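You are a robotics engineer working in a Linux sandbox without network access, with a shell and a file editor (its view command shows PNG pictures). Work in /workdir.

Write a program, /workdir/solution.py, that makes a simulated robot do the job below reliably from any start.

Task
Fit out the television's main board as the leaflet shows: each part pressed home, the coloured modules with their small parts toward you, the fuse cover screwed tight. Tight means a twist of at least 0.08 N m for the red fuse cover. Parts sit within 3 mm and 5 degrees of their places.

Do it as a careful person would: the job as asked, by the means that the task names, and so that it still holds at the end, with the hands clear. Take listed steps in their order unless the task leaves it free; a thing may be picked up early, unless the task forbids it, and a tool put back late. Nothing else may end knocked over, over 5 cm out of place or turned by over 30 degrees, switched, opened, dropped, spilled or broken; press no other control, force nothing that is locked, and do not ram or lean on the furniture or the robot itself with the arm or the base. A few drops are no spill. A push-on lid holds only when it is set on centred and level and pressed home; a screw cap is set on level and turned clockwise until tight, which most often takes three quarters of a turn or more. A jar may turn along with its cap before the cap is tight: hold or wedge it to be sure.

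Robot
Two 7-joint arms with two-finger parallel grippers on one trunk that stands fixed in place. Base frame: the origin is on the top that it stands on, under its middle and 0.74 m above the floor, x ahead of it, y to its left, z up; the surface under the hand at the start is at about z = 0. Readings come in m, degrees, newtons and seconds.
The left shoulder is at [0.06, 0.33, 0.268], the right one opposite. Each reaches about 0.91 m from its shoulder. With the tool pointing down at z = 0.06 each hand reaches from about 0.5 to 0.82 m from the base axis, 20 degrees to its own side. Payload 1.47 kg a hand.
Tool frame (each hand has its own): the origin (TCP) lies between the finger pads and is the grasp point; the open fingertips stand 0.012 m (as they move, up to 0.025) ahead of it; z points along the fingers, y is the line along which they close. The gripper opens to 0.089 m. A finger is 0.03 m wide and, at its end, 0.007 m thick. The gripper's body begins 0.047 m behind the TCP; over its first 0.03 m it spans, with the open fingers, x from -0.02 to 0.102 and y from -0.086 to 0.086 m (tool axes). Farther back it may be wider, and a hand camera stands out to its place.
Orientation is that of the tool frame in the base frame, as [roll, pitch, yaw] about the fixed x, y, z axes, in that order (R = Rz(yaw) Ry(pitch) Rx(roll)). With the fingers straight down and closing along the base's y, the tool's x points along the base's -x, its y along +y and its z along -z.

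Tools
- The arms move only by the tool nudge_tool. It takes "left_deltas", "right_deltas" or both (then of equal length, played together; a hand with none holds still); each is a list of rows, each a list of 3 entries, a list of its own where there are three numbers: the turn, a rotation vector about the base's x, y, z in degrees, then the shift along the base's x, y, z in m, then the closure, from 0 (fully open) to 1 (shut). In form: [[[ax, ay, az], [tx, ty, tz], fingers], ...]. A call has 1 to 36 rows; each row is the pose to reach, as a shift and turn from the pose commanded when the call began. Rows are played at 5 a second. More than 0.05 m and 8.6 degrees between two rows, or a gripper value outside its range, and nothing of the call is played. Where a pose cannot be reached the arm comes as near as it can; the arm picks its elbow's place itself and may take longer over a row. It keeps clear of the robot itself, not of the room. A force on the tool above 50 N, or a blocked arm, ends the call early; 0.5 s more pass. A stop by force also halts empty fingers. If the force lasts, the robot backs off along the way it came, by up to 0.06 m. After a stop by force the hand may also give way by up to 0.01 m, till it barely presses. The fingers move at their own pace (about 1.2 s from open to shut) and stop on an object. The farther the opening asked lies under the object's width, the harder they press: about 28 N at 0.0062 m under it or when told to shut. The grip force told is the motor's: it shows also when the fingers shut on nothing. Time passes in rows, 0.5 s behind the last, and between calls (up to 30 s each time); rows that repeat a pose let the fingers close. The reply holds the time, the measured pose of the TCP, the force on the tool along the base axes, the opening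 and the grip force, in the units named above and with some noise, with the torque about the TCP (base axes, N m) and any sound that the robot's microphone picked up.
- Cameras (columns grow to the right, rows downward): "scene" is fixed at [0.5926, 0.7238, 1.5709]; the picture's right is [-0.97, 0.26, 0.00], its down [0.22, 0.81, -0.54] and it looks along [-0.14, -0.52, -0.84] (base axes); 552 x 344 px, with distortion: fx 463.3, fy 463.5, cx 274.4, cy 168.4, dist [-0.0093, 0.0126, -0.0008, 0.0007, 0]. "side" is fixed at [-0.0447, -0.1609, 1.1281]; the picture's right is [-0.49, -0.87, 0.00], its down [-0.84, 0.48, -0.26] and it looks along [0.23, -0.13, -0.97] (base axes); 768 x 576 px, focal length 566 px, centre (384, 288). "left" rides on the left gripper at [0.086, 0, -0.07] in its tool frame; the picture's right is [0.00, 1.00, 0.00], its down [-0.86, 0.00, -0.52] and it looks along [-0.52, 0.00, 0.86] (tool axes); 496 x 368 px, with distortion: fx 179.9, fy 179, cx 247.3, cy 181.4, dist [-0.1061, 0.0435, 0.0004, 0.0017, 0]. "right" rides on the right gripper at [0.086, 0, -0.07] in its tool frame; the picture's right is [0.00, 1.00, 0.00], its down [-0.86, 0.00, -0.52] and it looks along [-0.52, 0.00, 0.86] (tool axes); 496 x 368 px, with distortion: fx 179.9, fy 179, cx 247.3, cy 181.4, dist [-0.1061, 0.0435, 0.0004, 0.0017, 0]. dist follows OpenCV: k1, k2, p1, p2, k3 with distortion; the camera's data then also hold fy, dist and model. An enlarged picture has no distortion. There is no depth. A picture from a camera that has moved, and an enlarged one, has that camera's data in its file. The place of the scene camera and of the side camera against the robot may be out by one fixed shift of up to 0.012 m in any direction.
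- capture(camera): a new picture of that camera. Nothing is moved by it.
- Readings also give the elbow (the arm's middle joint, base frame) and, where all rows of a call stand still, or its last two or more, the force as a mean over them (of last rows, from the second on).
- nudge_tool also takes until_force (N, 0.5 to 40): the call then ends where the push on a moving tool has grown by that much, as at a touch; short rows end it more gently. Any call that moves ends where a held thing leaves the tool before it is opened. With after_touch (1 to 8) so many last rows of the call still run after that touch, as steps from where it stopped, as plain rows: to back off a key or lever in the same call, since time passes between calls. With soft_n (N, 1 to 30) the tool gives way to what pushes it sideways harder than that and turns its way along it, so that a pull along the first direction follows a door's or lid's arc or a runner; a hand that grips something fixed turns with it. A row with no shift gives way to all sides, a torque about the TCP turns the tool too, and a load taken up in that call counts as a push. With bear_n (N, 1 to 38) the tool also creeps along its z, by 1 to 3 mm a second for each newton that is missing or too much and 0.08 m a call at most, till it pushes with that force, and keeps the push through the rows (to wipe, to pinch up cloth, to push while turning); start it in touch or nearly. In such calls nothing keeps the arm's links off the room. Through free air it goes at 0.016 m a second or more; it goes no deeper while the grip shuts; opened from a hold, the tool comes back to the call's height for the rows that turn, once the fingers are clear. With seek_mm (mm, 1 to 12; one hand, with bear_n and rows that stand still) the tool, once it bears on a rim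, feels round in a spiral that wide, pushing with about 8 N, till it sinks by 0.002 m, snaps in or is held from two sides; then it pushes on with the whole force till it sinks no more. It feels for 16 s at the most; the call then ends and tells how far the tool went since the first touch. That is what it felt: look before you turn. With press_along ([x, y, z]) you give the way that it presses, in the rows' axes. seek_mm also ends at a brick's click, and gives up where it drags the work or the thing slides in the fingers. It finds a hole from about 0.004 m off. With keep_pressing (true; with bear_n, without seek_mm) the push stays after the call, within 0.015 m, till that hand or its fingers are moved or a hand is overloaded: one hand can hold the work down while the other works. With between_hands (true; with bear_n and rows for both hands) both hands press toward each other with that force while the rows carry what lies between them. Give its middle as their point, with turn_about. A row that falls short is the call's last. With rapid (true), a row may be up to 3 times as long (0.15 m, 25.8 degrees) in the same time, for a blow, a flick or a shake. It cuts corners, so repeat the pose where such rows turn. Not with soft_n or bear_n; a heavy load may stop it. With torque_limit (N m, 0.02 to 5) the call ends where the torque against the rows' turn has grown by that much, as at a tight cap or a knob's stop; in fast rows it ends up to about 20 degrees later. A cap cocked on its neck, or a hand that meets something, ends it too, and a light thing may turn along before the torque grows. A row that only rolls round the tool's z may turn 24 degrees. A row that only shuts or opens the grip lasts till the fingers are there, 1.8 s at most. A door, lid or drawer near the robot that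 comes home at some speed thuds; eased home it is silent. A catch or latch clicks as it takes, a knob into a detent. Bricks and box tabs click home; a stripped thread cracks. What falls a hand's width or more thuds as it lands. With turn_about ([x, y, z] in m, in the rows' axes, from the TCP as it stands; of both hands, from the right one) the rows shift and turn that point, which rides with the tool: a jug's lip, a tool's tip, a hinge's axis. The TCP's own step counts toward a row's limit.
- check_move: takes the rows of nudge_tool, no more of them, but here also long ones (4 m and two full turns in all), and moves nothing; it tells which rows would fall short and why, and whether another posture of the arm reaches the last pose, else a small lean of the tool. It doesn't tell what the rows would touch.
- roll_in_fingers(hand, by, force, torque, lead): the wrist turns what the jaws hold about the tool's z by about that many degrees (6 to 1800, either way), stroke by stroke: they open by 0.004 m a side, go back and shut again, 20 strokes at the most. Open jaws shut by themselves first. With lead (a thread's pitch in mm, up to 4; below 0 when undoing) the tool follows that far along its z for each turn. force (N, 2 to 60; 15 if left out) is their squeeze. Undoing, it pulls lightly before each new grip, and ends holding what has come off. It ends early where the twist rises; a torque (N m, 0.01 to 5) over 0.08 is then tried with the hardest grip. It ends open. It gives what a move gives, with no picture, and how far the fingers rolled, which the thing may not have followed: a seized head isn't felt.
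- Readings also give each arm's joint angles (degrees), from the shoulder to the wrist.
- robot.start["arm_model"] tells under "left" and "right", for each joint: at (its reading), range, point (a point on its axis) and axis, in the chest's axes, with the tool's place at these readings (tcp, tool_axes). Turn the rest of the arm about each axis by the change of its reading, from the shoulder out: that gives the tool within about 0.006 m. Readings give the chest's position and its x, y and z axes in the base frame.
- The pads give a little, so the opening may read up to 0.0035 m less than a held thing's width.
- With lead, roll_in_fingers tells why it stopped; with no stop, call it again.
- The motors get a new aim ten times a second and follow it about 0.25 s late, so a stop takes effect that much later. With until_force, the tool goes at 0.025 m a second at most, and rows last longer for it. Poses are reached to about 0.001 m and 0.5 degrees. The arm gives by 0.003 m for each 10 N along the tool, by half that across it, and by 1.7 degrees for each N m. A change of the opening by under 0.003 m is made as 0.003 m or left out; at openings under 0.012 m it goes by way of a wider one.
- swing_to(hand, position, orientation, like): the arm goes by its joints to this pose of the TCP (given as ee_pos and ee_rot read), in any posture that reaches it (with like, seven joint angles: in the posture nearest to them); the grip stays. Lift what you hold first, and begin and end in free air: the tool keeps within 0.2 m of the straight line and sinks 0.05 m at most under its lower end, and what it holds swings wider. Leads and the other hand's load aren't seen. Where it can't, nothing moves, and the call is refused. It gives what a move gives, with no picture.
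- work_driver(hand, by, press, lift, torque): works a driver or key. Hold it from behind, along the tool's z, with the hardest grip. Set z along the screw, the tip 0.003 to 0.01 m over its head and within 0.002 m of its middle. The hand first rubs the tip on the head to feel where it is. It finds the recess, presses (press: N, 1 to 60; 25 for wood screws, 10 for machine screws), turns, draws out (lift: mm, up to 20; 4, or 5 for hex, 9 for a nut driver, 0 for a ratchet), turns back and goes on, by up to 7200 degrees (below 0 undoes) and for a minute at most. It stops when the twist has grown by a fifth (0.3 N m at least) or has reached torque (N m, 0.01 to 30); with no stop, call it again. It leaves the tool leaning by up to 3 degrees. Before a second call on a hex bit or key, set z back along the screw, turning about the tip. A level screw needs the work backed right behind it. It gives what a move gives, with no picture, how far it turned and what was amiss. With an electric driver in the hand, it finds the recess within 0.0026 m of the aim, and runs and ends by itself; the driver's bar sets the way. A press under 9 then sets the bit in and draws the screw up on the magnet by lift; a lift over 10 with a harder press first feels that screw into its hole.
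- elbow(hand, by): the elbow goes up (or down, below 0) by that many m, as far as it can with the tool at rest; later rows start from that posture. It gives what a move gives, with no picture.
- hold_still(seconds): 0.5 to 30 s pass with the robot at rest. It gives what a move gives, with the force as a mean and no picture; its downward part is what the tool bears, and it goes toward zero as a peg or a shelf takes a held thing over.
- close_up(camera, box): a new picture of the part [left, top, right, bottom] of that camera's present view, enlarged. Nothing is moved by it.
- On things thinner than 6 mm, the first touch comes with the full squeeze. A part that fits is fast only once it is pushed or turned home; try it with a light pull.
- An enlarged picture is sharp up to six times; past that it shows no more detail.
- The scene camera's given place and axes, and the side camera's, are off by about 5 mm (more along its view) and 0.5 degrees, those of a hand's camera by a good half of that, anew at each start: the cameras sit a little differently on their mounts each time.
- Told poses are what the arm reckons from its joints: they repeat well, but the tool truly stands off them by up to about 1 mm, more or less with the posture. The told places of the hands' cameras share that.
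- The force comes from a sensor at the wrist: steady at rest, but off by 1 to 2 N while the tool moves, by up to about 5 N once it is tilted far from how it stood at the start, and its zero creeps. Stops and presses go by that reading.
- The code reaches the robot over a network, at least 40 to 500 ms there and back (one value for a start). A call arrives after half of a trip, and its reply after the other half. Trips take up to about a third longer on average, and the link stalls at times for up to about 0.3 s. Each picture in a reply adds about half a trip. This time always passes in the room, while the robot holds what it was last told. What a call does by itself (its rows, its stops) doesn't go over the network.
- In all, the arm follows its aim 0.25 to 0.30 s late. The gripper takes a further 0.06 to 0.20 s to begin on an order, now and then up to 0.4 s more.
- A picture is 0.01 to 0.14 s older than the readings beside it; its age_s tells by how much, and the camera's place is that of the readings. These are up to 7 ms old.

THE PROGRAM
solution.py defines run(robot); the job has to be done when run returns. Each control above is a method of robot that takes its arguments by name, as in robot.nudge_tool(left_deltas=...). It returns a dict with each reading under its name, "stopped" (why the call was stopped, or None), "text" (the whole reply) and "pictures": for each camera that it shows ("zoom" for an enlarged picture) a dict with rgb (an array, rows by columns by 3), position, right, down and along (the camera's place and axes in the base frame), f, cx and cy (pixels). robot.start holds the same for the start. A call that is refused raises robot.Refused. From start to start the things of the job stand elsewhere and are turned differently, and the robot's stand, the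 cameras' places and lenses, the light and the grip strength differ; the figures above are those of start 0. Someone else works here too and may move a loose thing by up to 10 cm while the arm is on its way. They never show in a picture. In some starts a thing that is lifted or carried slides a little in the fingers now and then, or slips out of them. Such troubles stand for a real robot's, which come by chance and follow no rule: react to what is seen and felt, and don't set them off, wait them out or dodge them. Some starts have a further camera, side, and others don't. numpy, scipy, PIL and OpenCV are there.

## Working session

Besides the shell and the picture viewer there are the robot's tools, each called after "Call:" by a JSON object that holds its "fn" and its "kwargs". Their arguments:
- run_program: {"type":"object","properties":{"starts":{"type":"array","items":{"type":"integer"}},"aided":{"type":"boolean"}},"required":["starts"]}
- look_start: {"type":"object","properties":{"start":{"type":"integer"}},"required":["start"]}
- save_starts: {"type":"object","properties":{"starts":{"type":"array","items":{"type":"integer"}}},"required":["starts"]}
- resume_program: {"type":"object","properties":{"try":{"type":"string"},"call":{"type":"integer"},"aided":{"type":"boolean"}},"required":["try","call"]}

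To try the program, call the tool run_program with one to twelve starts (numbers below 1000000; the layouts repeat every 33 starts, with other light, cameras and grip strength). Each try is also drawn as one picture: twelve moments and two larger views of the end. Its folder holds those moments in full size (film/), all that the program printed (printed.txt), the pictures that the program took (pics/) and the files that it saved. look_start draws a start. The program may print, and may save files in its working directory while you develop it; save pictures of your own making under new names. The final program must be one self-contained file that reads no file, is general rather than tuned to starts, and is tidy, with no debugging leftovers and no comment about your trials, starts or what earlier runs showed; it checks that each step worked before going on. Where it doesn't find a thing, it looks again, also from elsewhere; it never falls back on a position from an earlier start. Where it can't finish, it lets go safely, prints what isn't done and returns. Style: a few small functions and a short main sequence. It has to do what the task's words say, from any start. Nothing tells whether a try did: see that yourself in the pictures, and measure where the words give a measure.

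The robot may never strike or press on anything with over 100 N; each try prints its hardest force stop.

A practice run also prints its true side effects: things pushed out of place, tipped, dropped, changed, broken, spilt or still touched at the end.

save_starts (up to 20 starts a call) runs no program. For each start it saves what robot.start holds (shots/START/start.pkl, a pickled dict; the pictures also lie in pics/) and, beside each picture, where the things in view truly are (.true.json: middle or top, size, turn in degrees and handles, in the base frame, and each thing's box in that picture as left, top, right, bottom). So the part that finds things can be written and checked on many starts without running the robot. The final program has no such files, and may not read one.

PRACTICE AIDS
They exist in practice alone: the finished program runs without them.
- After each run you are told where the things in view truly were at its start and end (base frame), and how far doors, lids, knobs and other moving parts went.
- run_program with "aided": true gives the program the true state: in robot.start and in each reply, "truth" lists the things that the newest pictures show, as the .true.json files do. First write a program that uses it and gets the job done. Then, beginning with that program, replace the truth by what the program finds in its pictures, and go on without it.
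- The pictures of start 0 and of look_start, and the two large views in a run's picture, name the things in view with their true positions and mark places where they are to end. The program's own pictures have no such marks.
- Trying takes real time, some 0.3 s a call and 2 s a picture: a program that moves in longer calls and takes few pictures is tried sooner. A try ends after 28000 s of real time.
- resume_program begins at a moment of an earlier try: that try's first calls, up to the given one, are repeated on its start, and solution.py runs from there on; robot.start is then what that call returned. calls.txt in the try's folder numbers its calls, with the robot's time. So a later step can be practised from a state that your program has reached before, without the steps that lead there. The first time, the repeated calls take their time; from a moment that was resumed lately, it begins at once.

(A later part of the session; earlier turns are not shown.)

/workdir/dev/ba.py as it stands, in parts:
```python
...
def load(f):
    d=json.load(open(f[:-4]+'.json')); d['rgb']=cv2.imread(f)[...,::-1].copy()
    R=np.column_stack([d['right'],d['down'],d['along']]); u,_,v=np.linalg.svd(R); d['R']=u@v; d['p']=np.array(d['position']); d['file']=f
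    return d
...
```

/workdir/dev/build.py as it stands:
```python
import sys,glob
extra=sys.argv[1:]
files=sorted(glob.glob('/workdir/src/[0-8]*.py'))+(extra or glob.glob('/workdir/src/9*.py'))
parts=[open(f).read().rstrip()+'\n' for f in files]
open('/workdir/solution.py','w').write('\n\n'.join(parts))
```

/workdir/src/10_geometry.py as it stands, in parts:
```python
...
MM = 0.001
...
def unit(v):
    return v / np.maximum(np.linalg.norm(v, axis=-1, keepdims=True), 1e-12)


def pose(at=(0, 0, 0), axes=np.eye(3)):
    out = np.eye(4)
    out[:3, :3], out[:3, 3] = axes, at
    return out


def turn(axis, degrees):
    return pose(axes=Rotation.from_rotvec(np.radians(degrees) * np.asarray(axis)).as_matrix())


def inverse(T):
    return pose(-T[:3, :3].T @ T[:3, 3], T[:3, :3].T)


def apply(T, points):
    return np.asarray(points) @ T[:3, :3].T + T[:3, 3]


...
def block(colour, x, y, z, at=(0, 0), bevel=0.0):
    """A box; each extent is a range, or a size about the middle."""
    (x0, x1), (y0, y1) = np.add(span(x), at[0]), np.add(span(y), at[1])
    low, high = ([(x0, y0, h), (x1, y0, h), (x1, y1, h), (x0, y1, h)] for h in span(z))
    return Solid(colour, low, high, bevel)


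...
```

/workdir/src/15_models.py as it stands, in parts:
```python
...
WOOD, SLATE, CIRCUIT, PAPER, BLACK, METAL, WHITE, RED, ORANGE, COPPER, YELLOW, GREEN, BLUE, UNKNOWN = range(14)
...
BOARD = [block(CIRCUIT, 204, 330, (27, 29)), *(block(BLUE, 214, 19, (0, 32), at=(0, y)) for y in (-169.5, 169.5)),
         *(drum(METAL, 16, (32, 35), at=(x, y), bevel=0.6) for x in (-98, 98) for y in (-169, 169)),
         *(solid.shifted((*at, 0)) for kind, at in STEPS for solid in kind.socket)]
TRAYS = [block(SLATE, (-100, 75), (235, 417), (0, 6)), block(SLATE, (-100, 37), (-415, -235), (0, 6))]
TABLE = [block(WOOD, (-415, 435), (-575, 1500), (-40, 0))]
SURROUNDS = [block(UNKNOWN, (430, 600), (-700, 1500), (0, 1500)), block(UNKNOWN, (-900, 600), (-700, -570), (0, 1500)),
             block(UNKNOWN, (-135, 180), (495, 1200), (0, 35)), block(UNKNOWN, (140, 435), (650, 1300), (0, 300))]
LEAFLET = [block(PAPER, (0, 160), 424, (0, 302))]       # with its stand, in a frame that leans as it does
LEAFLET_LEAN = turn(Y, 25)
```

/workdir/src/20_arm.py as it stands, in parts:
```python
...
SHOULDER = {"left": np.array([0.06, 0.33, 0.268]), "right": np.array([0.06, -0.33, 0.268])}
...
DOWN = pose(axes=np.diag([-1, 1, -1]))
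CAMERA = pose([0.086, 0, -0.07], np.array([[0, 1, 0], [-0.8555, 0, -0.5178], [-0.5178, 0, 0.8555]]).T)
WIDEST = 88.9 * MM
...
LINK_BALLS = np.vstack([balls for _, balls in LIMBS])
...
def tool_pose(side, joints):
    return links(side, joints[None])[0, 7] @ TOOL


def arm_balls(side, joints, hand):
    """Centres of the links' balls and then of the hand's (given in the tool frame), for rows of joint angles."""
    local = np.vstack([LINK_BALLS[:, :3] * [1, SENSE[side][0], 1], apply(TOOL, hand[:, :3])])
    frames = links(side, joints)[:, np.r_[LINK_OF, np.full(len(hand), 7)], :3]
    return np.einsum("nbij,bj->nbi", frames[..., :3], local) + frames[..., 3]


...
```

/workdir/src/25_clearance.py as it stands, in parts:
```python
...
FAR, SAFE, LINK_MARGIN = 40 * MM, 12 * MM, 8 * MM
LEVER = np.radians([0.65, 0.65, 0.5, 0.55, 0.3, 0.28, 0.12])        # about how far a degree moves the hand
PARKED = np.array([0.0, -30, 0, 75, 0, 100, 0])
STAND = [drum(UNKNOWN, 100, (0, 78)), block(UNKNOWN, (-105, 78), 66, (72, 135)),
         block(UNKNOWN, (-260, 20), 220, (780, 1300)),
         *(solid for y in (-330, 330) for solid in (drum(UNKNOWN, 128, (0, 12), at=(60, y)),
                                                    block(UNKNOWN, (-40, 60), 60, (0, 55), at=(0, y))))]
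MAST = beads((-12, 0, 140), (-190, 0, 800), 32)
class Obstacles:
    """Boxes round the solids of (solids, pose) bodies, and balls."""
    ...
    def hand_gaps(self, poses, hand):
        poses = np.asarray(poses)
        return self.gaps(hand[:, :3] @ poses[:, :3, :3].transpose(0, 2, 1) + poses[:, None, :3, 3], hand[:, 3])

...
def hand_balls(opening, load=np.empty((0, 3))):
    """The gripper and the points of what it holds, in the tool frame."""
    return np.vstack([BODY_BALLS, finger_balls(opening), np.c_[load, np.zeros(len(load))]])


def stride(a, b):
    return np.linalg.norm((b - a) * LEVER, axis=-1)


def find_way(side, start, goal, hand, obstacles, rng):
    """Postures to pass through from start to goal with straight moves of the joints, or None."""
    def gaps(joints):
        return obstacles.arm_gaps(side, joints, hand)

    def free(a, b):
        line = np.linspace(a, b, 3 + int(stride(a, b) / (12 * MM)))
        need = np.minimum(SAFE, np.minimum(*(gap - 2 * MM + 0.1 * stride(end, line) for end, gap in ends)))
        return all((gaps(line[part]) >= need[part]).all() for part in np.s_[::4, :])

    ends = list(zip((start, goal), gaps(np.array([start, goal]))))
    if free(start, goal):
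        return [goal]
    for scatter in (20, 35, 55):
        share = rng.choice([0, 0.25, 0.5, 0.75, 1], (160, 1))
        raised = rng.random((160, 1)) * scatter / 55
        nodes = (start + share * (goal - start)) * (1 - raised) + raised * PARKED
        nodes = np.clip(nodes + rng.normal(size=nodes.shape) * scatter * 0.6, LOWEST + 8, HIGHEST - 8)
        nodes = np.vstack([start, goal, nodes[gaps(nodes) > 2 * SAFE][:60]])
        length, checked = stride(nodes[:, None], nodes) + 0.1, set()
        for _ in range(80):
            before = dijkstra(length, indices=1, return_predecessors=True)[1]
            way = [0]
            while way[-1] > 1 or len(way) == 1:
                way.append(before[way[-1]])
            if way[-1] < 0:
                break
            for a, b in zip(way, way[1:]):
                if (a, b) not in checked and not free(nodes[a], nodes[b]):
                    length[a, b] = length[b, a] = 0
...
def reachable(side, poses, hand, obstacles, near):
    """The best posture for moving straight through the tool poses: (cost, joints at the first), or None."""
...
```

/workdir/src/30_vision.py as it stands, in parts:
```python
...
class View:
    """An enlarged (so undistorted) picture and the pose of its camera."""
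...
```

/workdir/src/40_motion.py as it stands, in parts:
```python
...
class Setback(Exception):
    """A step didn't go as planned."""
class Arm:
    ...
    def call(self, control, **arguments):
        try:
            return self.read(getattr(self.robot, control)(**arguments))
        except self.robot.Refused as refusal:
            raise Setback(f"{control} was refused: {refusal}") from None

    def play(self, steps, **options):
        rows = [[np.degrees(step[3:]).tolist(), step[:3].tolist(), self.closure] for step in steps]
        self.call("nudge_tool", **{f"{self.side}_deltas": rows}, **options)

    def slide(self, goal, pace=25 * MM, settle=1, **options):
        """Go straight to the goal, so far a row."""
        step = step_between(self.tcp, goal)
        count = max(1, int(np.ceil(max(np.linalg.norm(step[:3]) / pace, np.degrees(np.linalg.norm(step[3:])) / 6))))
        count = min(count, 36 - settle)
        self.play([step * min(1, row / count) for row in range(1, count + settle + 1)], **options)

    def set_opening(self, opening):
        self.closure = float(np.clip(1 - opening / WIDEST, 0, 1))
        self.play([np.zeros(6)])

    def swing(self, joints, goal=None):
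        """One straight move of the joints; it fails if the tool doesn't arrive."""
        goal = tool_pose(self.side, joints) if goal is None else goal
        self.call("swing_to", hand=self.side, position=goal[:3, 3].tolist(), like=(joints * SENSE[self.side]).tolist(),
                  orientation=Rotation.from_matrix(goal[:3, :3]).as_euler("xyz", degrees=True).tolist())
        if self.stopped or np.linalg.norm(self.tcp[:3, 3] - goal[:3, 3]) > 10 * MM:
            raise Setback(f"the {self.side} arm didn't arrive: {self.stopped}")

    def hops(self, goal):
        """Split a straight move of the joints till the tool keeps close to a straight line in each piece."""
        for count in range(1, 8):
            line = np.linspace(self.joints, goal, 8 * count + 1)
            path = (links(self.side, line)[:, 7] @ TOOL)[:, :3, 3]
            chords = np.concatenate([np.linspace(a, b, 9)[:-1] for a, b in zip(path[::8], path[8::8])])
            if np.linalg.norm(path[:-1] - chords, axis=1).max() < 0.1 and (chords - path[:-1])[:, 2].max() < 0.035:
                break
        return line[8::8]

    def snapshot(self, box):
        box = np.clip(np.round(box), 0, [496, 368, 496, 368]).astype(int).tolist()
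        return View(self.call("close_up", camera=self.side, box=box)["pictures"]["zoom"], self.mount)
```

Call:
{"fn": "run_program", "kwargs": {"starts": [0,12], "aided": true}}

```text
start 0: the program ran to its end; ended at 134 s after 82 calls; force stops 0; side effects: none; picture: runs/011_start0/film.png
truly, at the start (base frame, m): long fuse middle [0.237, -0.675, 0.022], turned -90.0 degrees; copper shield can middle [0.037, -0.096, 0.027], turned 6.0 degrees; copper shield can middle [0.466, -0.112, 0.027], turned -21.0 degrees; red plug-in module middle [0.297, -0.008, 0.032], turned -90.0 degrees; yellow plug-in module middle [0.237, 0.078, 0.032], turned -90.0 degrees; blue plug-in module middle [0.357, 0.078, 0.032], turned -90.0 degrees; green plug-in module middle [0.357, -0.008, 0.032], turned -90.0 degrees; white plug-in module middle [0.297, 0.078, 0.032], turned -90.0 degrees; tuner module middle [0.44, 0.119, 0.009], turned 94.0 degrees; orange relay middle [0.094, -0.433, 0.009], turned 73.0 degrees; orange relay middle [0.556, -0.543, 0.009], turned 178.0 degrees; flyback transformer middle [0.528, -0.655, 0.016], turned -70.0 degrees; power transformer middle [0.116, -0.67, 0.018], turned -19.0 degrees; smoothing capacitor middle [0.325, -0.511, 0.012], turned -81.0 degrees; smoothing capacitor middle [0.464, -0.471, 0.012], turned 134.0 degrees; heat sink middle [0.456, -0.244, 0.009], turned 50.0 degrees
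truly, at the end (base frame, m): copper shield can middle [0.037, -0.096, 0.027], turned 6.0 degrees; copper shield can middle [0.466, -0.112, 0.027], turned -21.0 degrees; red plug-in module middle [0.35, -0.147, 0.036], turned -93.0 degrees; yellow plug-in module middle [0.382, -0.232, 0.054], turned -90.0 degrees; blue plug-in module middle [0.382, -0.299, 0.054], turned -90.0 degrees; green plug-in module middle [0.357, -0.008, 0.032], turned -90.0 degrees; white plug-in module middle [0.297, 0.078, 0.032], turned -90.0 degrees; tuner module middle [0.44, 0.119, 0.009], turned 94.0 degrees; orange relay middle [0.094, -0.433, 0.009], turned 73.0 degrees; orange relay middle [0.556, -0.543, 0.009], turned 178.0 degrees; flyback transformer middle [0.528, -0.655, 0.016], turned -70.0 degrees; power transformer middle [0.116, -0.67, 0.018], turned -19.0 degrees; smoothing capacitor middle [0.325, -0.511, 0.012], turned -81.0 degrees; smoothing capacitor middle [0.464, -0.471, 0.012], turned 134.0 degrees; heat sink middle [0.456, -0.244, 0.009], turned 50.0 degrees; heat sink middle [0.455, -0.362, 0.009], turned 158.0 degrees

start 12: the program ran to its end; ended at 138 s after 90 calls; force stops 1, the hardest at 50 N; side effects: none; picture: runs/011_start12/film.png
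truly, at the start (base frame, m): copper shield can middle [0.444, -0.1, 0.027], turned -49.0 degrees; copper shield can middle [0.439, 0.11, 0.027], turned 140.0 degrees; red plug-in module middle [0.297, 0.092, 0.032], turned -90.0 degrees; yellow plug-in module middle [0.237, 0.178, 0.032], turned -90.0 degrees; blue plug-in module middle [0.357, 0.178, 0.032], turned -90.0 degrees; green plug-in module middle [0.357, 0.092, 0.032], turned -90.0 degrees; white plug-in module middle [0.297, 0.178, 0.032], turned -90.0 degrees; tuner module middle [0.545, 0.16, 0.009], turned 12.0 degrees; orange relay middle [0.394, -0.45, 0.009], turned 132.0 degrees; orange relay middle [0.2, -0.392, 0.009], turned -81.0 degrees; flyback transformer middle [0.454, -0.234, 0.016], turned -59.0 degrees; power transformer middle [0.155, -0.491, 0.018], turned 142.0 degrees; smoothing capacitor middle [0.453, -0.456, 0.012], turned -89.0 degrees; smoothing capacitor middle [0.232, -0.635, 0.013], turned -85.0 degrees; heat sink middle [0.502, -0.615, 0.009], turned -176.0 degrees; heat sink middle [0.051, -0.587, 0.009], turned 146.0 degrees
truly, at the end (base frame, m): copper shield can middle [0.444, -0.1, 0.027], turned -49.0 degrees; copper shield can middle [0.439, 0.11, 0.027], turned 140.0 degrees; red plug-in module middle [0.272, 0.092, 0.015], turned -90.0 degrees; yellow plug-in module middle [0.279, 0.042, 0.012], turned -1.0 degrees; blue plug-in module middle [0.382, -0.199, 0.054], turned -90.0 degrees; green plug-in module middle [0.357, 0.092, 0.032], turned -90.0 degrees; white plug-in module middle [0.297, 0.178, 0.032], turned -90.0 degrees; tuner module middle [0.545, 0.16, 0.009], turned 12.0 degrees; orange relay middle [0.394, -0.45, 0.009], turned 132.0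 degrees; orange relay middle [0.2, -0.392, 0.009], turned -81.0 degrees; flyback transformer middle [0.454, -0.234, 0.016], turned -59.0 degrees; power transformer middle [0.155, -0.491, 0.018], turned 142.0 degrees; smoothing capacitor middle [0.453, -0.456, 0.012], turned -89.0 degrees; smoothing capacitor middle [0.232, -0.635, 0.013], turned -85.0 degrees; heat sink middle [0.502, -0.615, 0.009], turned -176.0 degrees; heat sink middle [0.051, -0.587, 0.009], turned 146.0 degrees
```

```bash
cd /workdir; cut -c1-220 runs/011_start0/log.txt; echo; grep -v hop runs/011_start12/log.txt | cut -c1-220 | grep -E -v '^(at| down| up)'
```

```text
wall 1798429363.8283267
/workdir/runs/011_start0 True
  hop [  45.2  -35.4    4.9  -20.1   -0.5   20.5 -129.9] err [ 0.3 -0.3 -0.   0.5 -0.2 -0.3  0.1]
  hop [  57.8    5.4  -22.3  -61.6  -13.2   22.9 -137.8] err [-0.9  0.1  0.4 -0.1  0.4  0.2 -0.5]
  hop [ -6.6  15.9 -26.7  60.   -7.7 -42.3 136.5] err [-2.9  0.3  2.8  0.1  0.7 -0.  -0.4]
at [-10.4 -13.7 -23.5 135.   -6.6  57.9 135.6] [-0.1 -0.  -0.1 -2.6  2.9 -0.9]
 down [  0.    7.   -1.3   6.3   3.2 -13.1  -3.2] expected [ -8.1   7.4   6.9   6.1   4.1 -13.   -3.6] [-0.3  0.2 -0.2  5.2 -5.9  2.6]
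 up [-0.8  0.1  0.7 -0.2  0.3  0.  -0.4] [ 0.2 -0.7  0.4 -2.1  1.2 -0.9]
  hop [ 27.5   4.3  14.9 -19.6  -5.1   4.6 -56.1] err [-4.   0.3  3.7 -0.2  0.6  0.  -0.7]
  hop [ 15.6  26.7  17.3 -15.5   6.4   0.8 -74.4] err [-1.3  0.2  1.4  0.  -0.3 -0.   0.3]
at [26.6 17.9 14.5 99.5 -4.7 63.3  4.3] [-0.1  0.3 -0.5  1.7  3.5 -1.6]
 down [  0.5   4.3  -0.7   5.8  -2.  -10.1   1.4] expected [  4.3   4.1  -5.    5.6   0.3 -10.1  -0.3] [-0.2 -0.8  0.4 -1.7 -3.5 -3.3]
 up [ 0.  -0.1  0.2  0.  -0.5  0.  -0.1] [ 0.   0.3  0.6 -1.6 -3.5  5.4]
  hop [   4.4    7.4    4.8   -9.9   -3.7    3.4 -160.2] err [-1.6  0.3  2.1 -0.1 -1.1  0.3  0.5]
at [  29.4   25.5   21.6   89.5  -10.    67.  -155.5] [-0.1  0.1  0.  -2.4  0.7  4.2]
 down [ -0.2   4.   -0.6   6.1  -2.  -10.    1.8] expected [-4.   5.   4.3  5.8 -5.2 -9.3  3.5] [ 0.1 -0.3  0.1  3.9  0.1 -6.2]
 up [-0.7  0.2  1.   0.  -0.6  0.   0.5] [-0.4  0.6 -0.2 -3.9 -0.1  2.5]
  hop [-11.4 -10.6  -7.3  16.1  36.    5.3  35. ] err [-2.5  0.3  3.  -0.1 -0.8 -0.2  0.6]
at [  14.8   15.4   18.3  105.5   24.6   72.1 -119.4] [-0.2  0.3  0.2 -1.2  0.9  2.3]
 down [ 0.4  5.4  0.2  4.7  0.  -9.4 -3.4] expected [ 4.4  5.  -4.3  4.6  1.8 -8.9 -4.6] [-0.1 -0.1 -0.1 -2.3 -0.4  2.3]
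 up [-0.7  0.   0.7  0.1 -0.2 -0.2  0. ] [ 0.5 -0.4 -0.3 -1.1 -1.4  1.5]
  hop [  8.2  14.2  -5.1 -23.3 -31.7  -2.9  -4.6] err [-0.6  0.1  0.6 -0.1 -0.2  0.1  0.1]
at [  21.7   29.7   14.5   82.2   -7.5   69.1 -123.9] [ 0.3 -0.2  0.1  2.2  1.1  0.4]
 down [-0.1  3.4 -0.2  6.5 -1.4 -9.9  1.1] expected [ 2.2  3.3 -3.2  6.3  0.4 -9.8 -0.1] [-1.   0.3 -0.2  1.7 -0.6 -1.4]
 up [-0.3  0.2  0.7 -0.4 -0.8  0.4  0.5] [ 0.7 -0.4  0.8 -3.9 -0.5 -1.4]
  hop [  3.1 -15.6  -3.8  22.1   5.1  -7.5  -0.6] err [-0.9 -0.   1.1  0.2 -0.6 -0.   0.5]
at [  23.6   14.3   12.5  104.1   -3.8   62.  -123.5] [-0.4 -0.4  0.4 -5.  -3.8 -0.4]
 down [ -0.2   5.1  -0.1   5.3  -1.1 -10.3   0.6] expected [  4.1   4.7  -4.8   5.4   0.6 -10.3  -0.5] [ 0.6  0.4 -0.5  4.4  2.2 -0.4]
 up [-1.  -0.1  0.9  0.1  0.4  0.  -0.3] [-0.8 -0.3  0.3  4.4  2.2 -0.4]
  hop [-20.2 -20.  -14.5  -7.2   2.    9.6 131.8] err [ 5.5 -0.1 -5.1  0.1 -0.4  0.   0.4]
  hop [-28.1  17.8 -21.5  11.4   8.1 -10.5 103.6] err [-0.1  0.1 -0.1 -0.1  0.2  0.1  0.1]
at [-20.3  12.  -27.8 108.4   6.5  61.2 112.1] [-0.6 -0.2 -0.1  2.2 -1.1 -5.6]
 down [ -0.5   5.4   1.    5.6   3.1 -10.4  -2.6] expected [  3.8   6.2  -3.8   5.4   5.6 -10.   -4.1] [ 0.6  0.6  0.  -4.9  3.9  8.4]
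 up [ 0.5  0.  -0.4  0.   0.1 -0.1 -0.2] [ 0.4  0.1  0.   0.5 -1.7 -2.1]
  hop [  9.9 -21.   14.1 -16.7  -3.3  19.4 -56. ] err [ 1.4  0.1 -1.2 -0.2 -0.2  0.2  0.1]
  hop [  8.5 -21.1  15.3 -16.5  -3.1  19.3 -56.1] err [ 0.1  0.   0.   0.  -0.1  0.  -0.1]
  hop [ 18.8  -2.1 -36.8  31.3 -19.4 -20.1 -50. ] err [-1.4  0.6  0.8  0.2  0.7 -0.3 -0.7]
  hop [ 20.3  -2.7 -37.6  31.2 -20.1 -19.8 -49.4] err [-0.6  1.5  0.2  0.1  1.3 -0.8 -1. ]
opening 0.0299
shut 0.0121 5.899999999999999
  hop [-47.7  48.4  28.7 -55.8  25.2  15.6 -27.1] err [-1.1 -0.1  1.2 -0.2 -0.4  0.2  0.3]
  hop [-46.6  48.5  27.4 -55.6  25.7  15.5 -27.4] err [ 0.2 -1.2  0.3  2.2 -0.5 -1.1 -0.1]
blue start [ 0.   0.5  9.6 -0.1  0.  -0. ] [0. 0. 0.] [-1. -5.  0.]  None [([0.382, -0.299, 0.063], -90.0, 1)]
blue bearsoft [-0.2 -0.4 -1.2 -0.4  0.1  0.2] [-2.2  3.3 28.6] [ 4.  5. -9.] heard: snap None [([0.382, -0.299, 0.054], -90.0, 0)]
blue open [-0.3 -0.3 -1.5 -0.5  0.2  0.2] [ 0.3 -0.3  0.5] [ 3. -2.  1.]  None [([0.382, -0.299, 0.054], -90.0, 0)]
blue swing2 [-0.5 -0.4  1.  -0.6  0.1  0.2] [ 0.5 -0.1  0.3] [0. 3. 1.]  None [([0.382, -0.299, 0.054], -90.0, 0)]
blue up50 [-0.9 -0.2 50.6 -0.5  0.1  0.2] [ 0.2 -0.3  0.3] [ 3. -2.  0.]  None [([0.382, -0.299, 0.054], -90.0, 0)]
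  hop [  4.5 -85.6  12.  114.1 -13.  -29.2  12.9] err [ 1.9  0.1 -1.9 -0.1 -1.1  0.2  0.8]
opening 0.0299
shut 0.0121 5.0
  hop [ -5.7  64.9  -1.4 -83.9   5.9  19.3  -8.9] err [-0.4  0.1  0.6 -0.2 -0.4  0.1  0. ]
yellow start [-0.1  0.1  9.8  0.1  0.   0.1] [0. 0. 0.] [2. 1. 1.]  None [([0.382, -0.231, 0.064], -90.0, 0)]
yellow untilsoft [-0.6 -0.5 -0.6 -1.2 -0.4  0. ] [-0.3  0.1  0.6] [-13.  -4.   0.] heard: snap stopped in row 16 (left hand): the force on the tool changed by as much as was asked; the commanded pose now lies on the row'
yellow open [-0.6 -0.5 -0.6 -1.2 -0.4 -0.1] [-0.1  0.1  0.2] [ 0. -1.  1.]  None [([0.382, -0.232, 0.054], -90.0, 0)]
yellow up50 [-1.  -0.2 49.4 -1.  -0.3  0. ] [-0.2  0.   0.3] [ 2. -2.  1.]  None [([0.382, -0.232, 0.054], -90.0, 0)]
  hop [ 19.   -4.7 -22.7  12.8 -78.5 -61.7  81.8] err [ 0.6  0.3 -0.9  0.1  0.7 -0.6 -0.2]
  hop [ 18.5  -5.  -21.7  12.7 -79.3 -61.2  81.9] err [ 0.9  0.7 -1.6 -0.   1.1 -0.5 -1.2]
opening 0.0299
shut 0.0121 5.299999999999997
SETBACK swing_to was refused: it found no way there; nothing moved [ -17.3   30.3  -52.2  102.7 -152.7  -60.3   10.4] [-30.5  28.5 -34.2  97.2 -72.3   1.2 -70.8]
red start [-10.4  19.5  15.7   0.1  -0.3  -0. ] [0. 0. 0.] [-1. -2.  1.]  None [([0.372, -0.145, 0.069], -90.0, 1)]
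red bearsoft [-9.6 19.6 -1.3 -0.4  0.2 -0. ] [-1.7  2.7 29. ] [-24.  12.  -9.]  None [([0.373, -0.146, 0.053], -90.0, 1)]
red resync [-10.8  19.4  -1.1  -0.    0.    0.1] [ 0.1 -0.2  0. ] [1. 2. 1.]  stopped in row 2 (left hand): the force on the tool changed by as much as was asked; the commanded pose now lies on the row's line, as far alo
red open [-11.1  20.6  -1.7   0.4   0.3  -0.3] [ 0.3 -0.2  0. ] [1. 4. 1.]  None [([0.369, -0.143, 0.053], -90.0, 6)]
red up50 [-12.3  21.8  31.4   0.1   0.2  -0.3] [-0.2  0.1  0.1] [-2. -3.  1.]  None [([0.35, -0.147, 0.036], -93.0, 80)]
wall 1798429465.258471

wall 1798429363.82799
/workdir/runs/011_start12 True
opening 0.03
shut 0.012 5.700000000000003
blue start [-0.5  0.2 10.3 -0.1 -0.   0.1] [0. 0. 0.] [4. 9. 0.]  None [([0.382, -0.199, 0.065], -90.0, 1)]
blue bearsoft [-0.1  0.4 -0.9 -0.3  0.1 -0.2] [-0.2 -0.3 -0.1] [4. 6. 0.] heard: snap stopped in row 9 (left hand): the force on the tool passed its limit at 50 N (the readings are from after the stop); the commanded pos
blue open [-0.1  0.4 -1.  -0.3  0.1 -0.2] [-0.2  0.1  0.1] [3. 6. 1.]  None [([0.382, -0.199, 0.054], -90.0, 1)]
blue swing2 [-0.1  0.2  1.2 -0.3  0.1 -0.2] [-0.6 -0.1 -0.1] [6. 0. 0.]  None [([0.382, -0.199, 0.054], -90.0, 1)]
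blue up50 [ 0.1  0.6 51.5 -0.3  0.1 -0.2] [-0.5  0.4 -0.1] [-1.  2.  0.]  None [([0.382, -0.199, 0.054], -90.0, 1)]
opening 0.03
shut 0.012 5.0
SETBACK swing_to was refused: it found no way there; nothing moved [-121.6  -31.6   62.   144.5 -146.8  -56.4    6.7] [-106.2   -2.6   52.2  121.8  -83.3    2.9  -62.6]
yellow start [-71.4 153.2  33.7  -0.2  -0.3   0.3] [0. 0. 0.] [2. 5. 0.]  None [([0.311, 0.022, 0.087], -90.0, 1)]
yellow untilsoft [-69.1 152.5  34.2  -0.7  -0.5   0.8] [0.2 0.2 0.3] [0. 8. 0.]  None [([0.313, 0.02, 0.087], -89.0, 1)]
yellow open [-69.2 152.5  34.1  -0.7  -0.5   0.8] [0.1 0.3 0.4] [-1.  6.  0.]  None [([0.279, 0.042, 0.012], -1.0, 103)]
yellow up50 [-70.7 151.9  83.9  -0.3  -0.3   0.2] [-0.5  0.3  0.3] [-2. -3. -1.]  None [([0.279, 0.042, 0.012], -1.0, 103)]
opening 0.03
shut 0.0 5.200000000000003
red start [-0.3  0.2  9.4  0.  -0.1  0.3] [0. 0. 0.] [ 1. -1.  0.]  None [([0.272, 0.092, 0.015], -90.0, 98)]
red bearsoft [ -0.2  -0.6 -30.9   0.1   0.3   0.3] [-5.7  5.9 27.8] [10. 16. -5.]  None [([0.272, 0.092, 0.015], -90.0, 98)]
red resync [ -0.4  -0.5 -30.8   0.1   0.2   0.3] [-0.5  1.2  2.6] [-2.  7.  0.]  stopped in row 2 (left hand): the force on the tool changed by as much as was asked; the commanded pose now lies on the row's line, as far 
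red open [ -0.3  -0.5 -30.9  -0.    0.2   0.4] [0.1 0.1 0.3] [-1.  2.  0.]  None [([0.272, 0.092, 0.015], -90.0, 98)]
red up50 [-0.6 -0.3 19.  -0.   0.2  0.4] [0.5 0.1 0.1] [-1.  6. -1.]  None [([0.272, 0.092, 0.015], -90.0, 98)]
wall 1798429463.6735578
```

View /workdir/runs/011_start12/film.png

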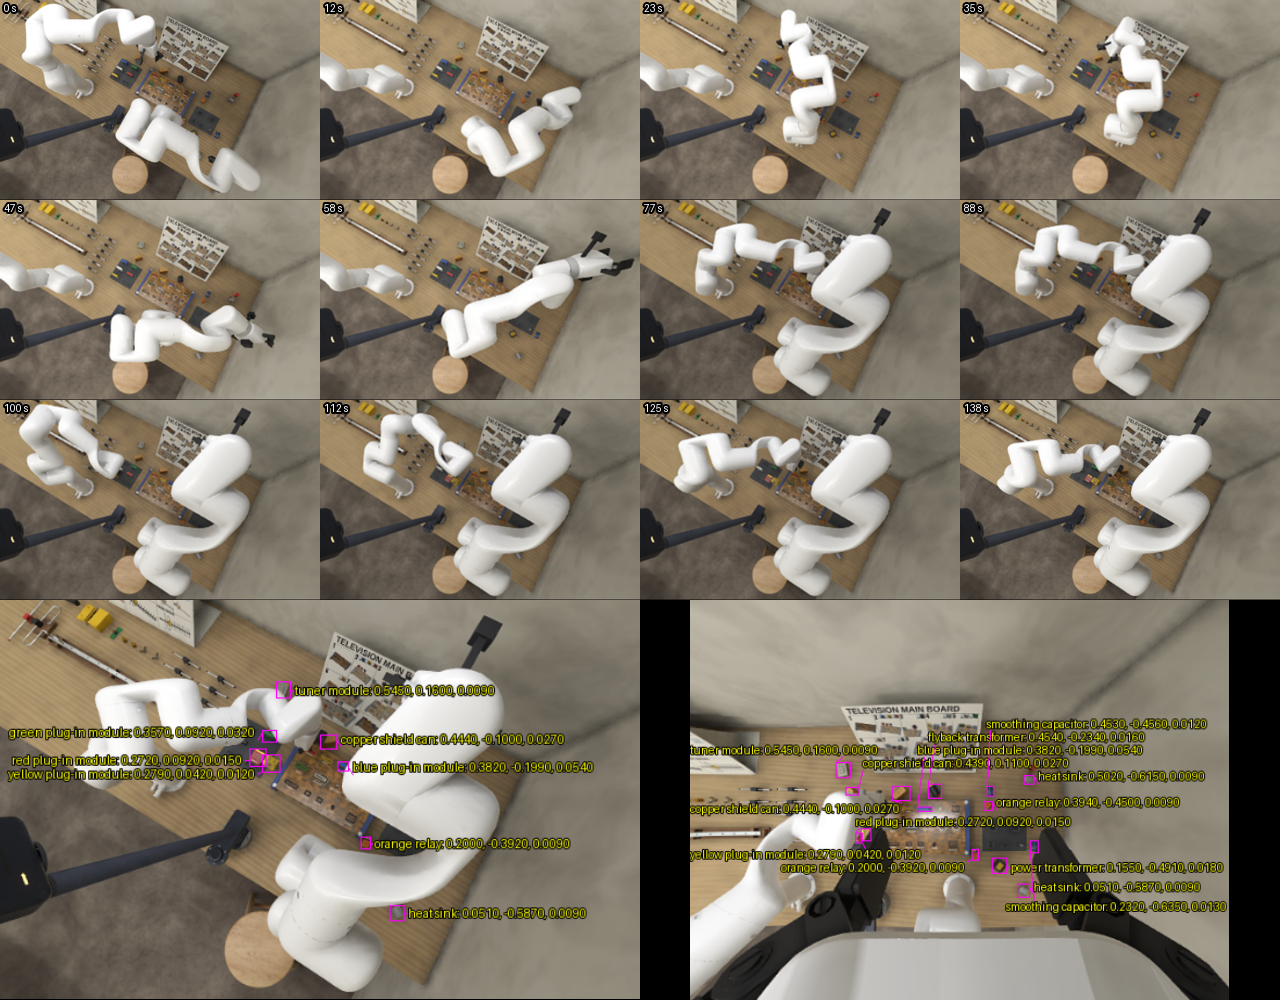

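```bash
cd /workdir && python3 - <<'E'
s=open('src/25_clearance.py').read()
s=s.replace("PARKED = np.array([0.0, -30, 0, 75, 0, 100, 0])","PARKED = np.array([0.0, -20, 0, 68, 0, 122, 0])")
open('src/25_clearance.py','w').write(s)
s=open('src/40_motion.py').read()
s=s[:s.index("    def snapshot")]+'''    def snapshot(self, points=None):
        """An enlarged picture that takes in the points, or the whole view."""
        lens = self.robot.start["pictures"][self.side]
        size = np.array(lens["rgb"].shape[1::-1])
        low, high = np.zeros(2), size
        if points is not None:
            local = apply(inverse(self.tcp @ CAMERA @ self.mount), points)
            flat = np.clip(local[:, :2] / np.maximum(local[:, 2:], 0.01), -1.4, 1.4)
            bulge = np.polyval([*lens["dist"][1::-1], 1], (flat ** 2).sum(1, keepdims=True))
            pixels = flat * bulge * lens["f"] + [lens["cx"], lens["cy"]]
            low = np.clip(pixels.min(0), 0, size - 20)
            high = np.clip(pixels.max(0), low + 20, size)
        box = np.round([*low, *high]).astype(int).tolist()
        return View(self.call("close_up", camera=self.side, box=box)["pictures"]["zoom"], self.mount)
'''
open('src/40_motion.py','w').write(s)
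E
cat > src/50_cell.py <<'E'
# ---------------------------------------------------------------- the work cell

CRUISE = 95 * MM        # between jobs the hands and their loads keep above this
NO_POINTS = np.empty((0, 3))


class Cell:
    """The two arms and what is known of the things round them."""

    def __init__(self, robot):
        self.arms = [Arm(robot, side) for side in SHOULDER]
        self.board = self.leaflet = None
        self.parts = []
        self.rng = np.random.default_rng(0)

    def other(self, arm):
        return self.arms[arm is self.arms[0]]

    def fixtures(self):
        bodies = [(STAND, np.eye(4))]
        if self.board is not None:
            bodies += [(TABLE + SURROUNDS + TRAYS + BOARD, self.board), (LEAFLET, self.leaflet @ LEAFLET_LEAN)]
        return bodies

    def obstacles(self, arm, bodies, other_at=PARKED):
        hand = hand_balls(WIDEST)
        hand = hand[hand[:, 3] > 0]
        balls = np.c_[arm_balls(self.other(arm).side, other_at[None], hand)[0], np.r_[LINK_BALLS[:, 3], hand[:, 3]]]
        return Obstacles(self.fixtures() + bodies, np.vstack([MAST, balls]))

    def airspace(self, arm, other_at=PARKED):
        return self.obstacles(arm, [([block(UNKNOWN, 4000, 4000, (0, CRUISE / MM))], np.eye(4))], other_at)

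    def travel(self, arm, goal, load=NO_POINTS):
        """Swing the arm to the goal posture along a clear way, with the other arm out of it."""
        other = self.other(arm)
        if goal is not PARKED and stride(other.joints, PARKED) > 0.1:
            self.travel(other, PARKED)
        airspace, trouble = self.airspace(arm, other.joints), "no clear way"
        for attempt in range(6):
            way = find_way(arm.side, arm.joints, goal, hand_balls(arm.opening, load), airspace, self.rng, attempt > 1)
            try:
                for corner in way or []:
                    for hop in arm.hops(corner, least=1 + attempt % 3):
                        arm.swing(hop)
                if way:
                    return
            except Setback as setback:
                if arm.stopped:
                    raise
                trouble = setback
        raise Setback(f"the {arm.side} arm can't get there: {trouble}")

    def viewpoint(self, arm, target, distance, yaws=range(0, 360, 30), leans=(0, 20, -20), accept=None):
        """The best (cost, posture) from which the arm's camera sees the target from that far, or None."""
        airspace, hand, found = self.airspace(arm), hand_balls(WIDEST), []
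        for lean, yaw in itertools.product(leans, yaws):
            T = turn(Z, yaw) @ DOWN @ turn(Y, lean)
            eye = T @ CAMERA
            T[:3, 3] = target - distance * eye[:3, :3] @ unit(np.array([0, -0.3, 1])) - eye[:3, 3]
            if airspace.hand_gaps([T], hand)[0] > SAFE and (accept is None or accept((T @ CAMERA)[:3, 3])):
                best = reachable(arm.side, [T], hand, airspace, arm.joints)
                if best:
                    found.append((best[0] + abs(lean) / 200, best[1]))
        return min(found, key=lambda option: option[0], default=None)
E
python3 - <<'E'
s=open('/workdir/src/25_clearance.py').read()
s=s.replace("def find_way(side, start, goal, hand, obstacles, rng):","def find_way(side, start, goal, hand, obstacles, rng, detour=False):")
s=s.replace("    if free(start, goal):\n","    if not detour and free(start, goal):\n")
s=s.replace("        length, checked = stride(nodes[:, None], nodes) + 0.1, set()\n","        length, checked = stride(nodes[:, None], nodes) + 0.1, set()\n        length[:2, :2] = 0\n")
open('/workdir/src/25_clearance.py','w').write(s)
s=open('/workdir/src/40_motion.py').read()
s=s.replace("def hops(self, goal):","def hops(self, goal, least):").replace("for count in range(1, 8):","for count in range(least, 8):")
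s=s.replace('''        try:
            return self.read(getattr''','''        self.stopped = None
        try:
            return self.read(getattr''')
open('/workdir/src/40_motion.py','w').write(s)
E
cat > dev/s8.py <<'E'
import time,os,pickle
def run(robot):
    np.set_printoptions(precision=1,suppress=True,linewidth=200)
    out=open('log.txt','w'); data=[]
    def P(*a): print(*a,file=out,flush=True)
    t0=time.time(); cell=Cell(robot)
    red=[t for t in robot.start['truth'] if t['name'].startswith('red pl')][0]['centre']; B=pose([red[0]+.013,red[1]-.282,0])
    truth={}
    def snap(a,tag,pts=None):
        v=a.snapshot(pts); k=len(data)
        data.append(dict(tag=tag,side=a.side,tcp=a.tcp,joints={b.side:b.joints for b in cell.arms},opening=a.opening,pic=dict(rgb=cv2.imencode('.png',v.rgb)[1],position=v.told[:3,3],right=v.told[:3,0],down=v.told[:3,1],along=v.told[:3,2],f=v.f,cx=v.centre[0],cy=v.centre[1])))
    rd=Arm.read
    def read(self,r):
        for t in r.get('truth',[]): truth[(t['name'],tuple(np.round(t['centre'],2)))]=t
        return rd(self,r)
    Arm.read=read
    def box(c,hx,hy): return np.array([np.add(c,[a*hx,b*hy,0]) for a in (-1,0,1) for b in (-1,0,1)])
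    for a in cell.arms: cell.travel(a,PARKED)
    for a in cell.arms: snap(a,'wide'); snap(a,'bench',box([.4,-.15,0],.3,.5))
    cell.board=B; cell.leaflet=B@pose([.14,0,0])
    for a in cell.arms:
        for k,yaw in enumerate((0,90,180,270)):
            c=apply(B,[0,0,.03]); r=cell.viewpoint(a,c,0.25,yaws=(yaw-30,yaw,yaw+30))
            if r is None: P('no view',a.side,yaw); continue
            try: cell.travel(a,r[1])
            except Setback as e: P(e); continue
            a.play([np.zeros(6)]); snap(a,'board',box(c,.115,.185))
    for a in cell.arms: cell.travel(a,PARKED)
    for a in cell.arms:
        for u in (-.16,.19):
            for v in ((.33,0) if a.side=='left' else (0,-.37)): snap(a,'survey',box(apply(B,[u,v,0]),.2,.22))
    pickle.dump(dict(B=B,views=data,truth=list(truth.values())),open('data.pkl','wb'))
    P('wall',time.time()-t0)
    if os.getcwd().endswith('start0'):
        a=cell.arms[0]; Q=turn(Z,-90)@DOWN; up=pose([0,0,.1]); src=B@pose([-.013,.282,0.069])@Q; h=hand_balls(WIDEST)
        cell.leaflet=B@pose([.2,0,0])
        q=np.array([-17.3,30.3,-52.2,102.7,-152.7,-60.3,10.4]); q2=np.array([-30.5,28.5,-34.2,97.2,-72.3,1.2,-70.8])
        cell.travel(a,q); a.set_opening(.03); a.slide(src); a.set_opening(0); a.slide(tool_pose('left',q))
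        def tr(tag,goal):
            try: a.swing(goal); P(tag,'ok',a.joints-goal,tool_pose('left',goal)[:3,3]*1000); return True
            except Setback as e: P(tag,e,goal,tool_pose('left',goal)[:3,3]*1000); return False
        for f in (1,.9,1.15,.7,.5,.25,2):
            if tr(f'frac {f}',q+(q2-q)*f): tr('back',q)
        T=tool_pose('left',q); O=cell.airspace(a)
        for lean in (30,-30,60,-60):
            r=reachable('left',[pose([0,0,.05])@T@turn(Y,lean)],h,O,a.joints)
            if r: tr(f'lean {lean}',r[1])
        T=pose([.2,.25,.15])@DOWN; cell.travel(a,reachable('left',[T],h,O,a.joints)[1]); cell.travel(a,reachable('left',[pose([.45,0.1,.15])@turn(Z,180)@DOWN],h,O,a.joints)[1])
        try: a.swing(a.joints,pose([0,0,-.06])@a.tcp); P('low ok'); a.swing(a.joints,pose([0,0,-.02])@a.tcp); P('low2 ok',a.tcp[2,3]); a.swing(a.joints,pose([0,0,-.013])@a.tcp); P('into ok',a.force)
        except Setback as e: P('low',e,a.tcp[2,3])
E
python3 dev/build.py dev/s8.py && python3 -c "
import pickle;d=pickle.load(open('shots/0/start.pkl','rb'));print({k:v for k,v in d['pictures']['left'].items() if k!='rgb'})"
```

```text
{'position': array([ 0.3022, -0.0566,  0.3904]), 'right': array([8.0e-04, 1.0e+00, 2.6e-03]), 'down': array([ 0.8555, -0.002 ,  0.5178]), 'along': array([ 0.5178,  0.0018, -0.8555]), 'f': 179.9, 'cx': 247.3, 'cy': 181.4, 'fy': 179.0, 'dist': array([-0.1061,  0.0435,  0.0004,  0.0017,  0.    ]), 'model': 'radial', 'age_s': 0.021}
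```

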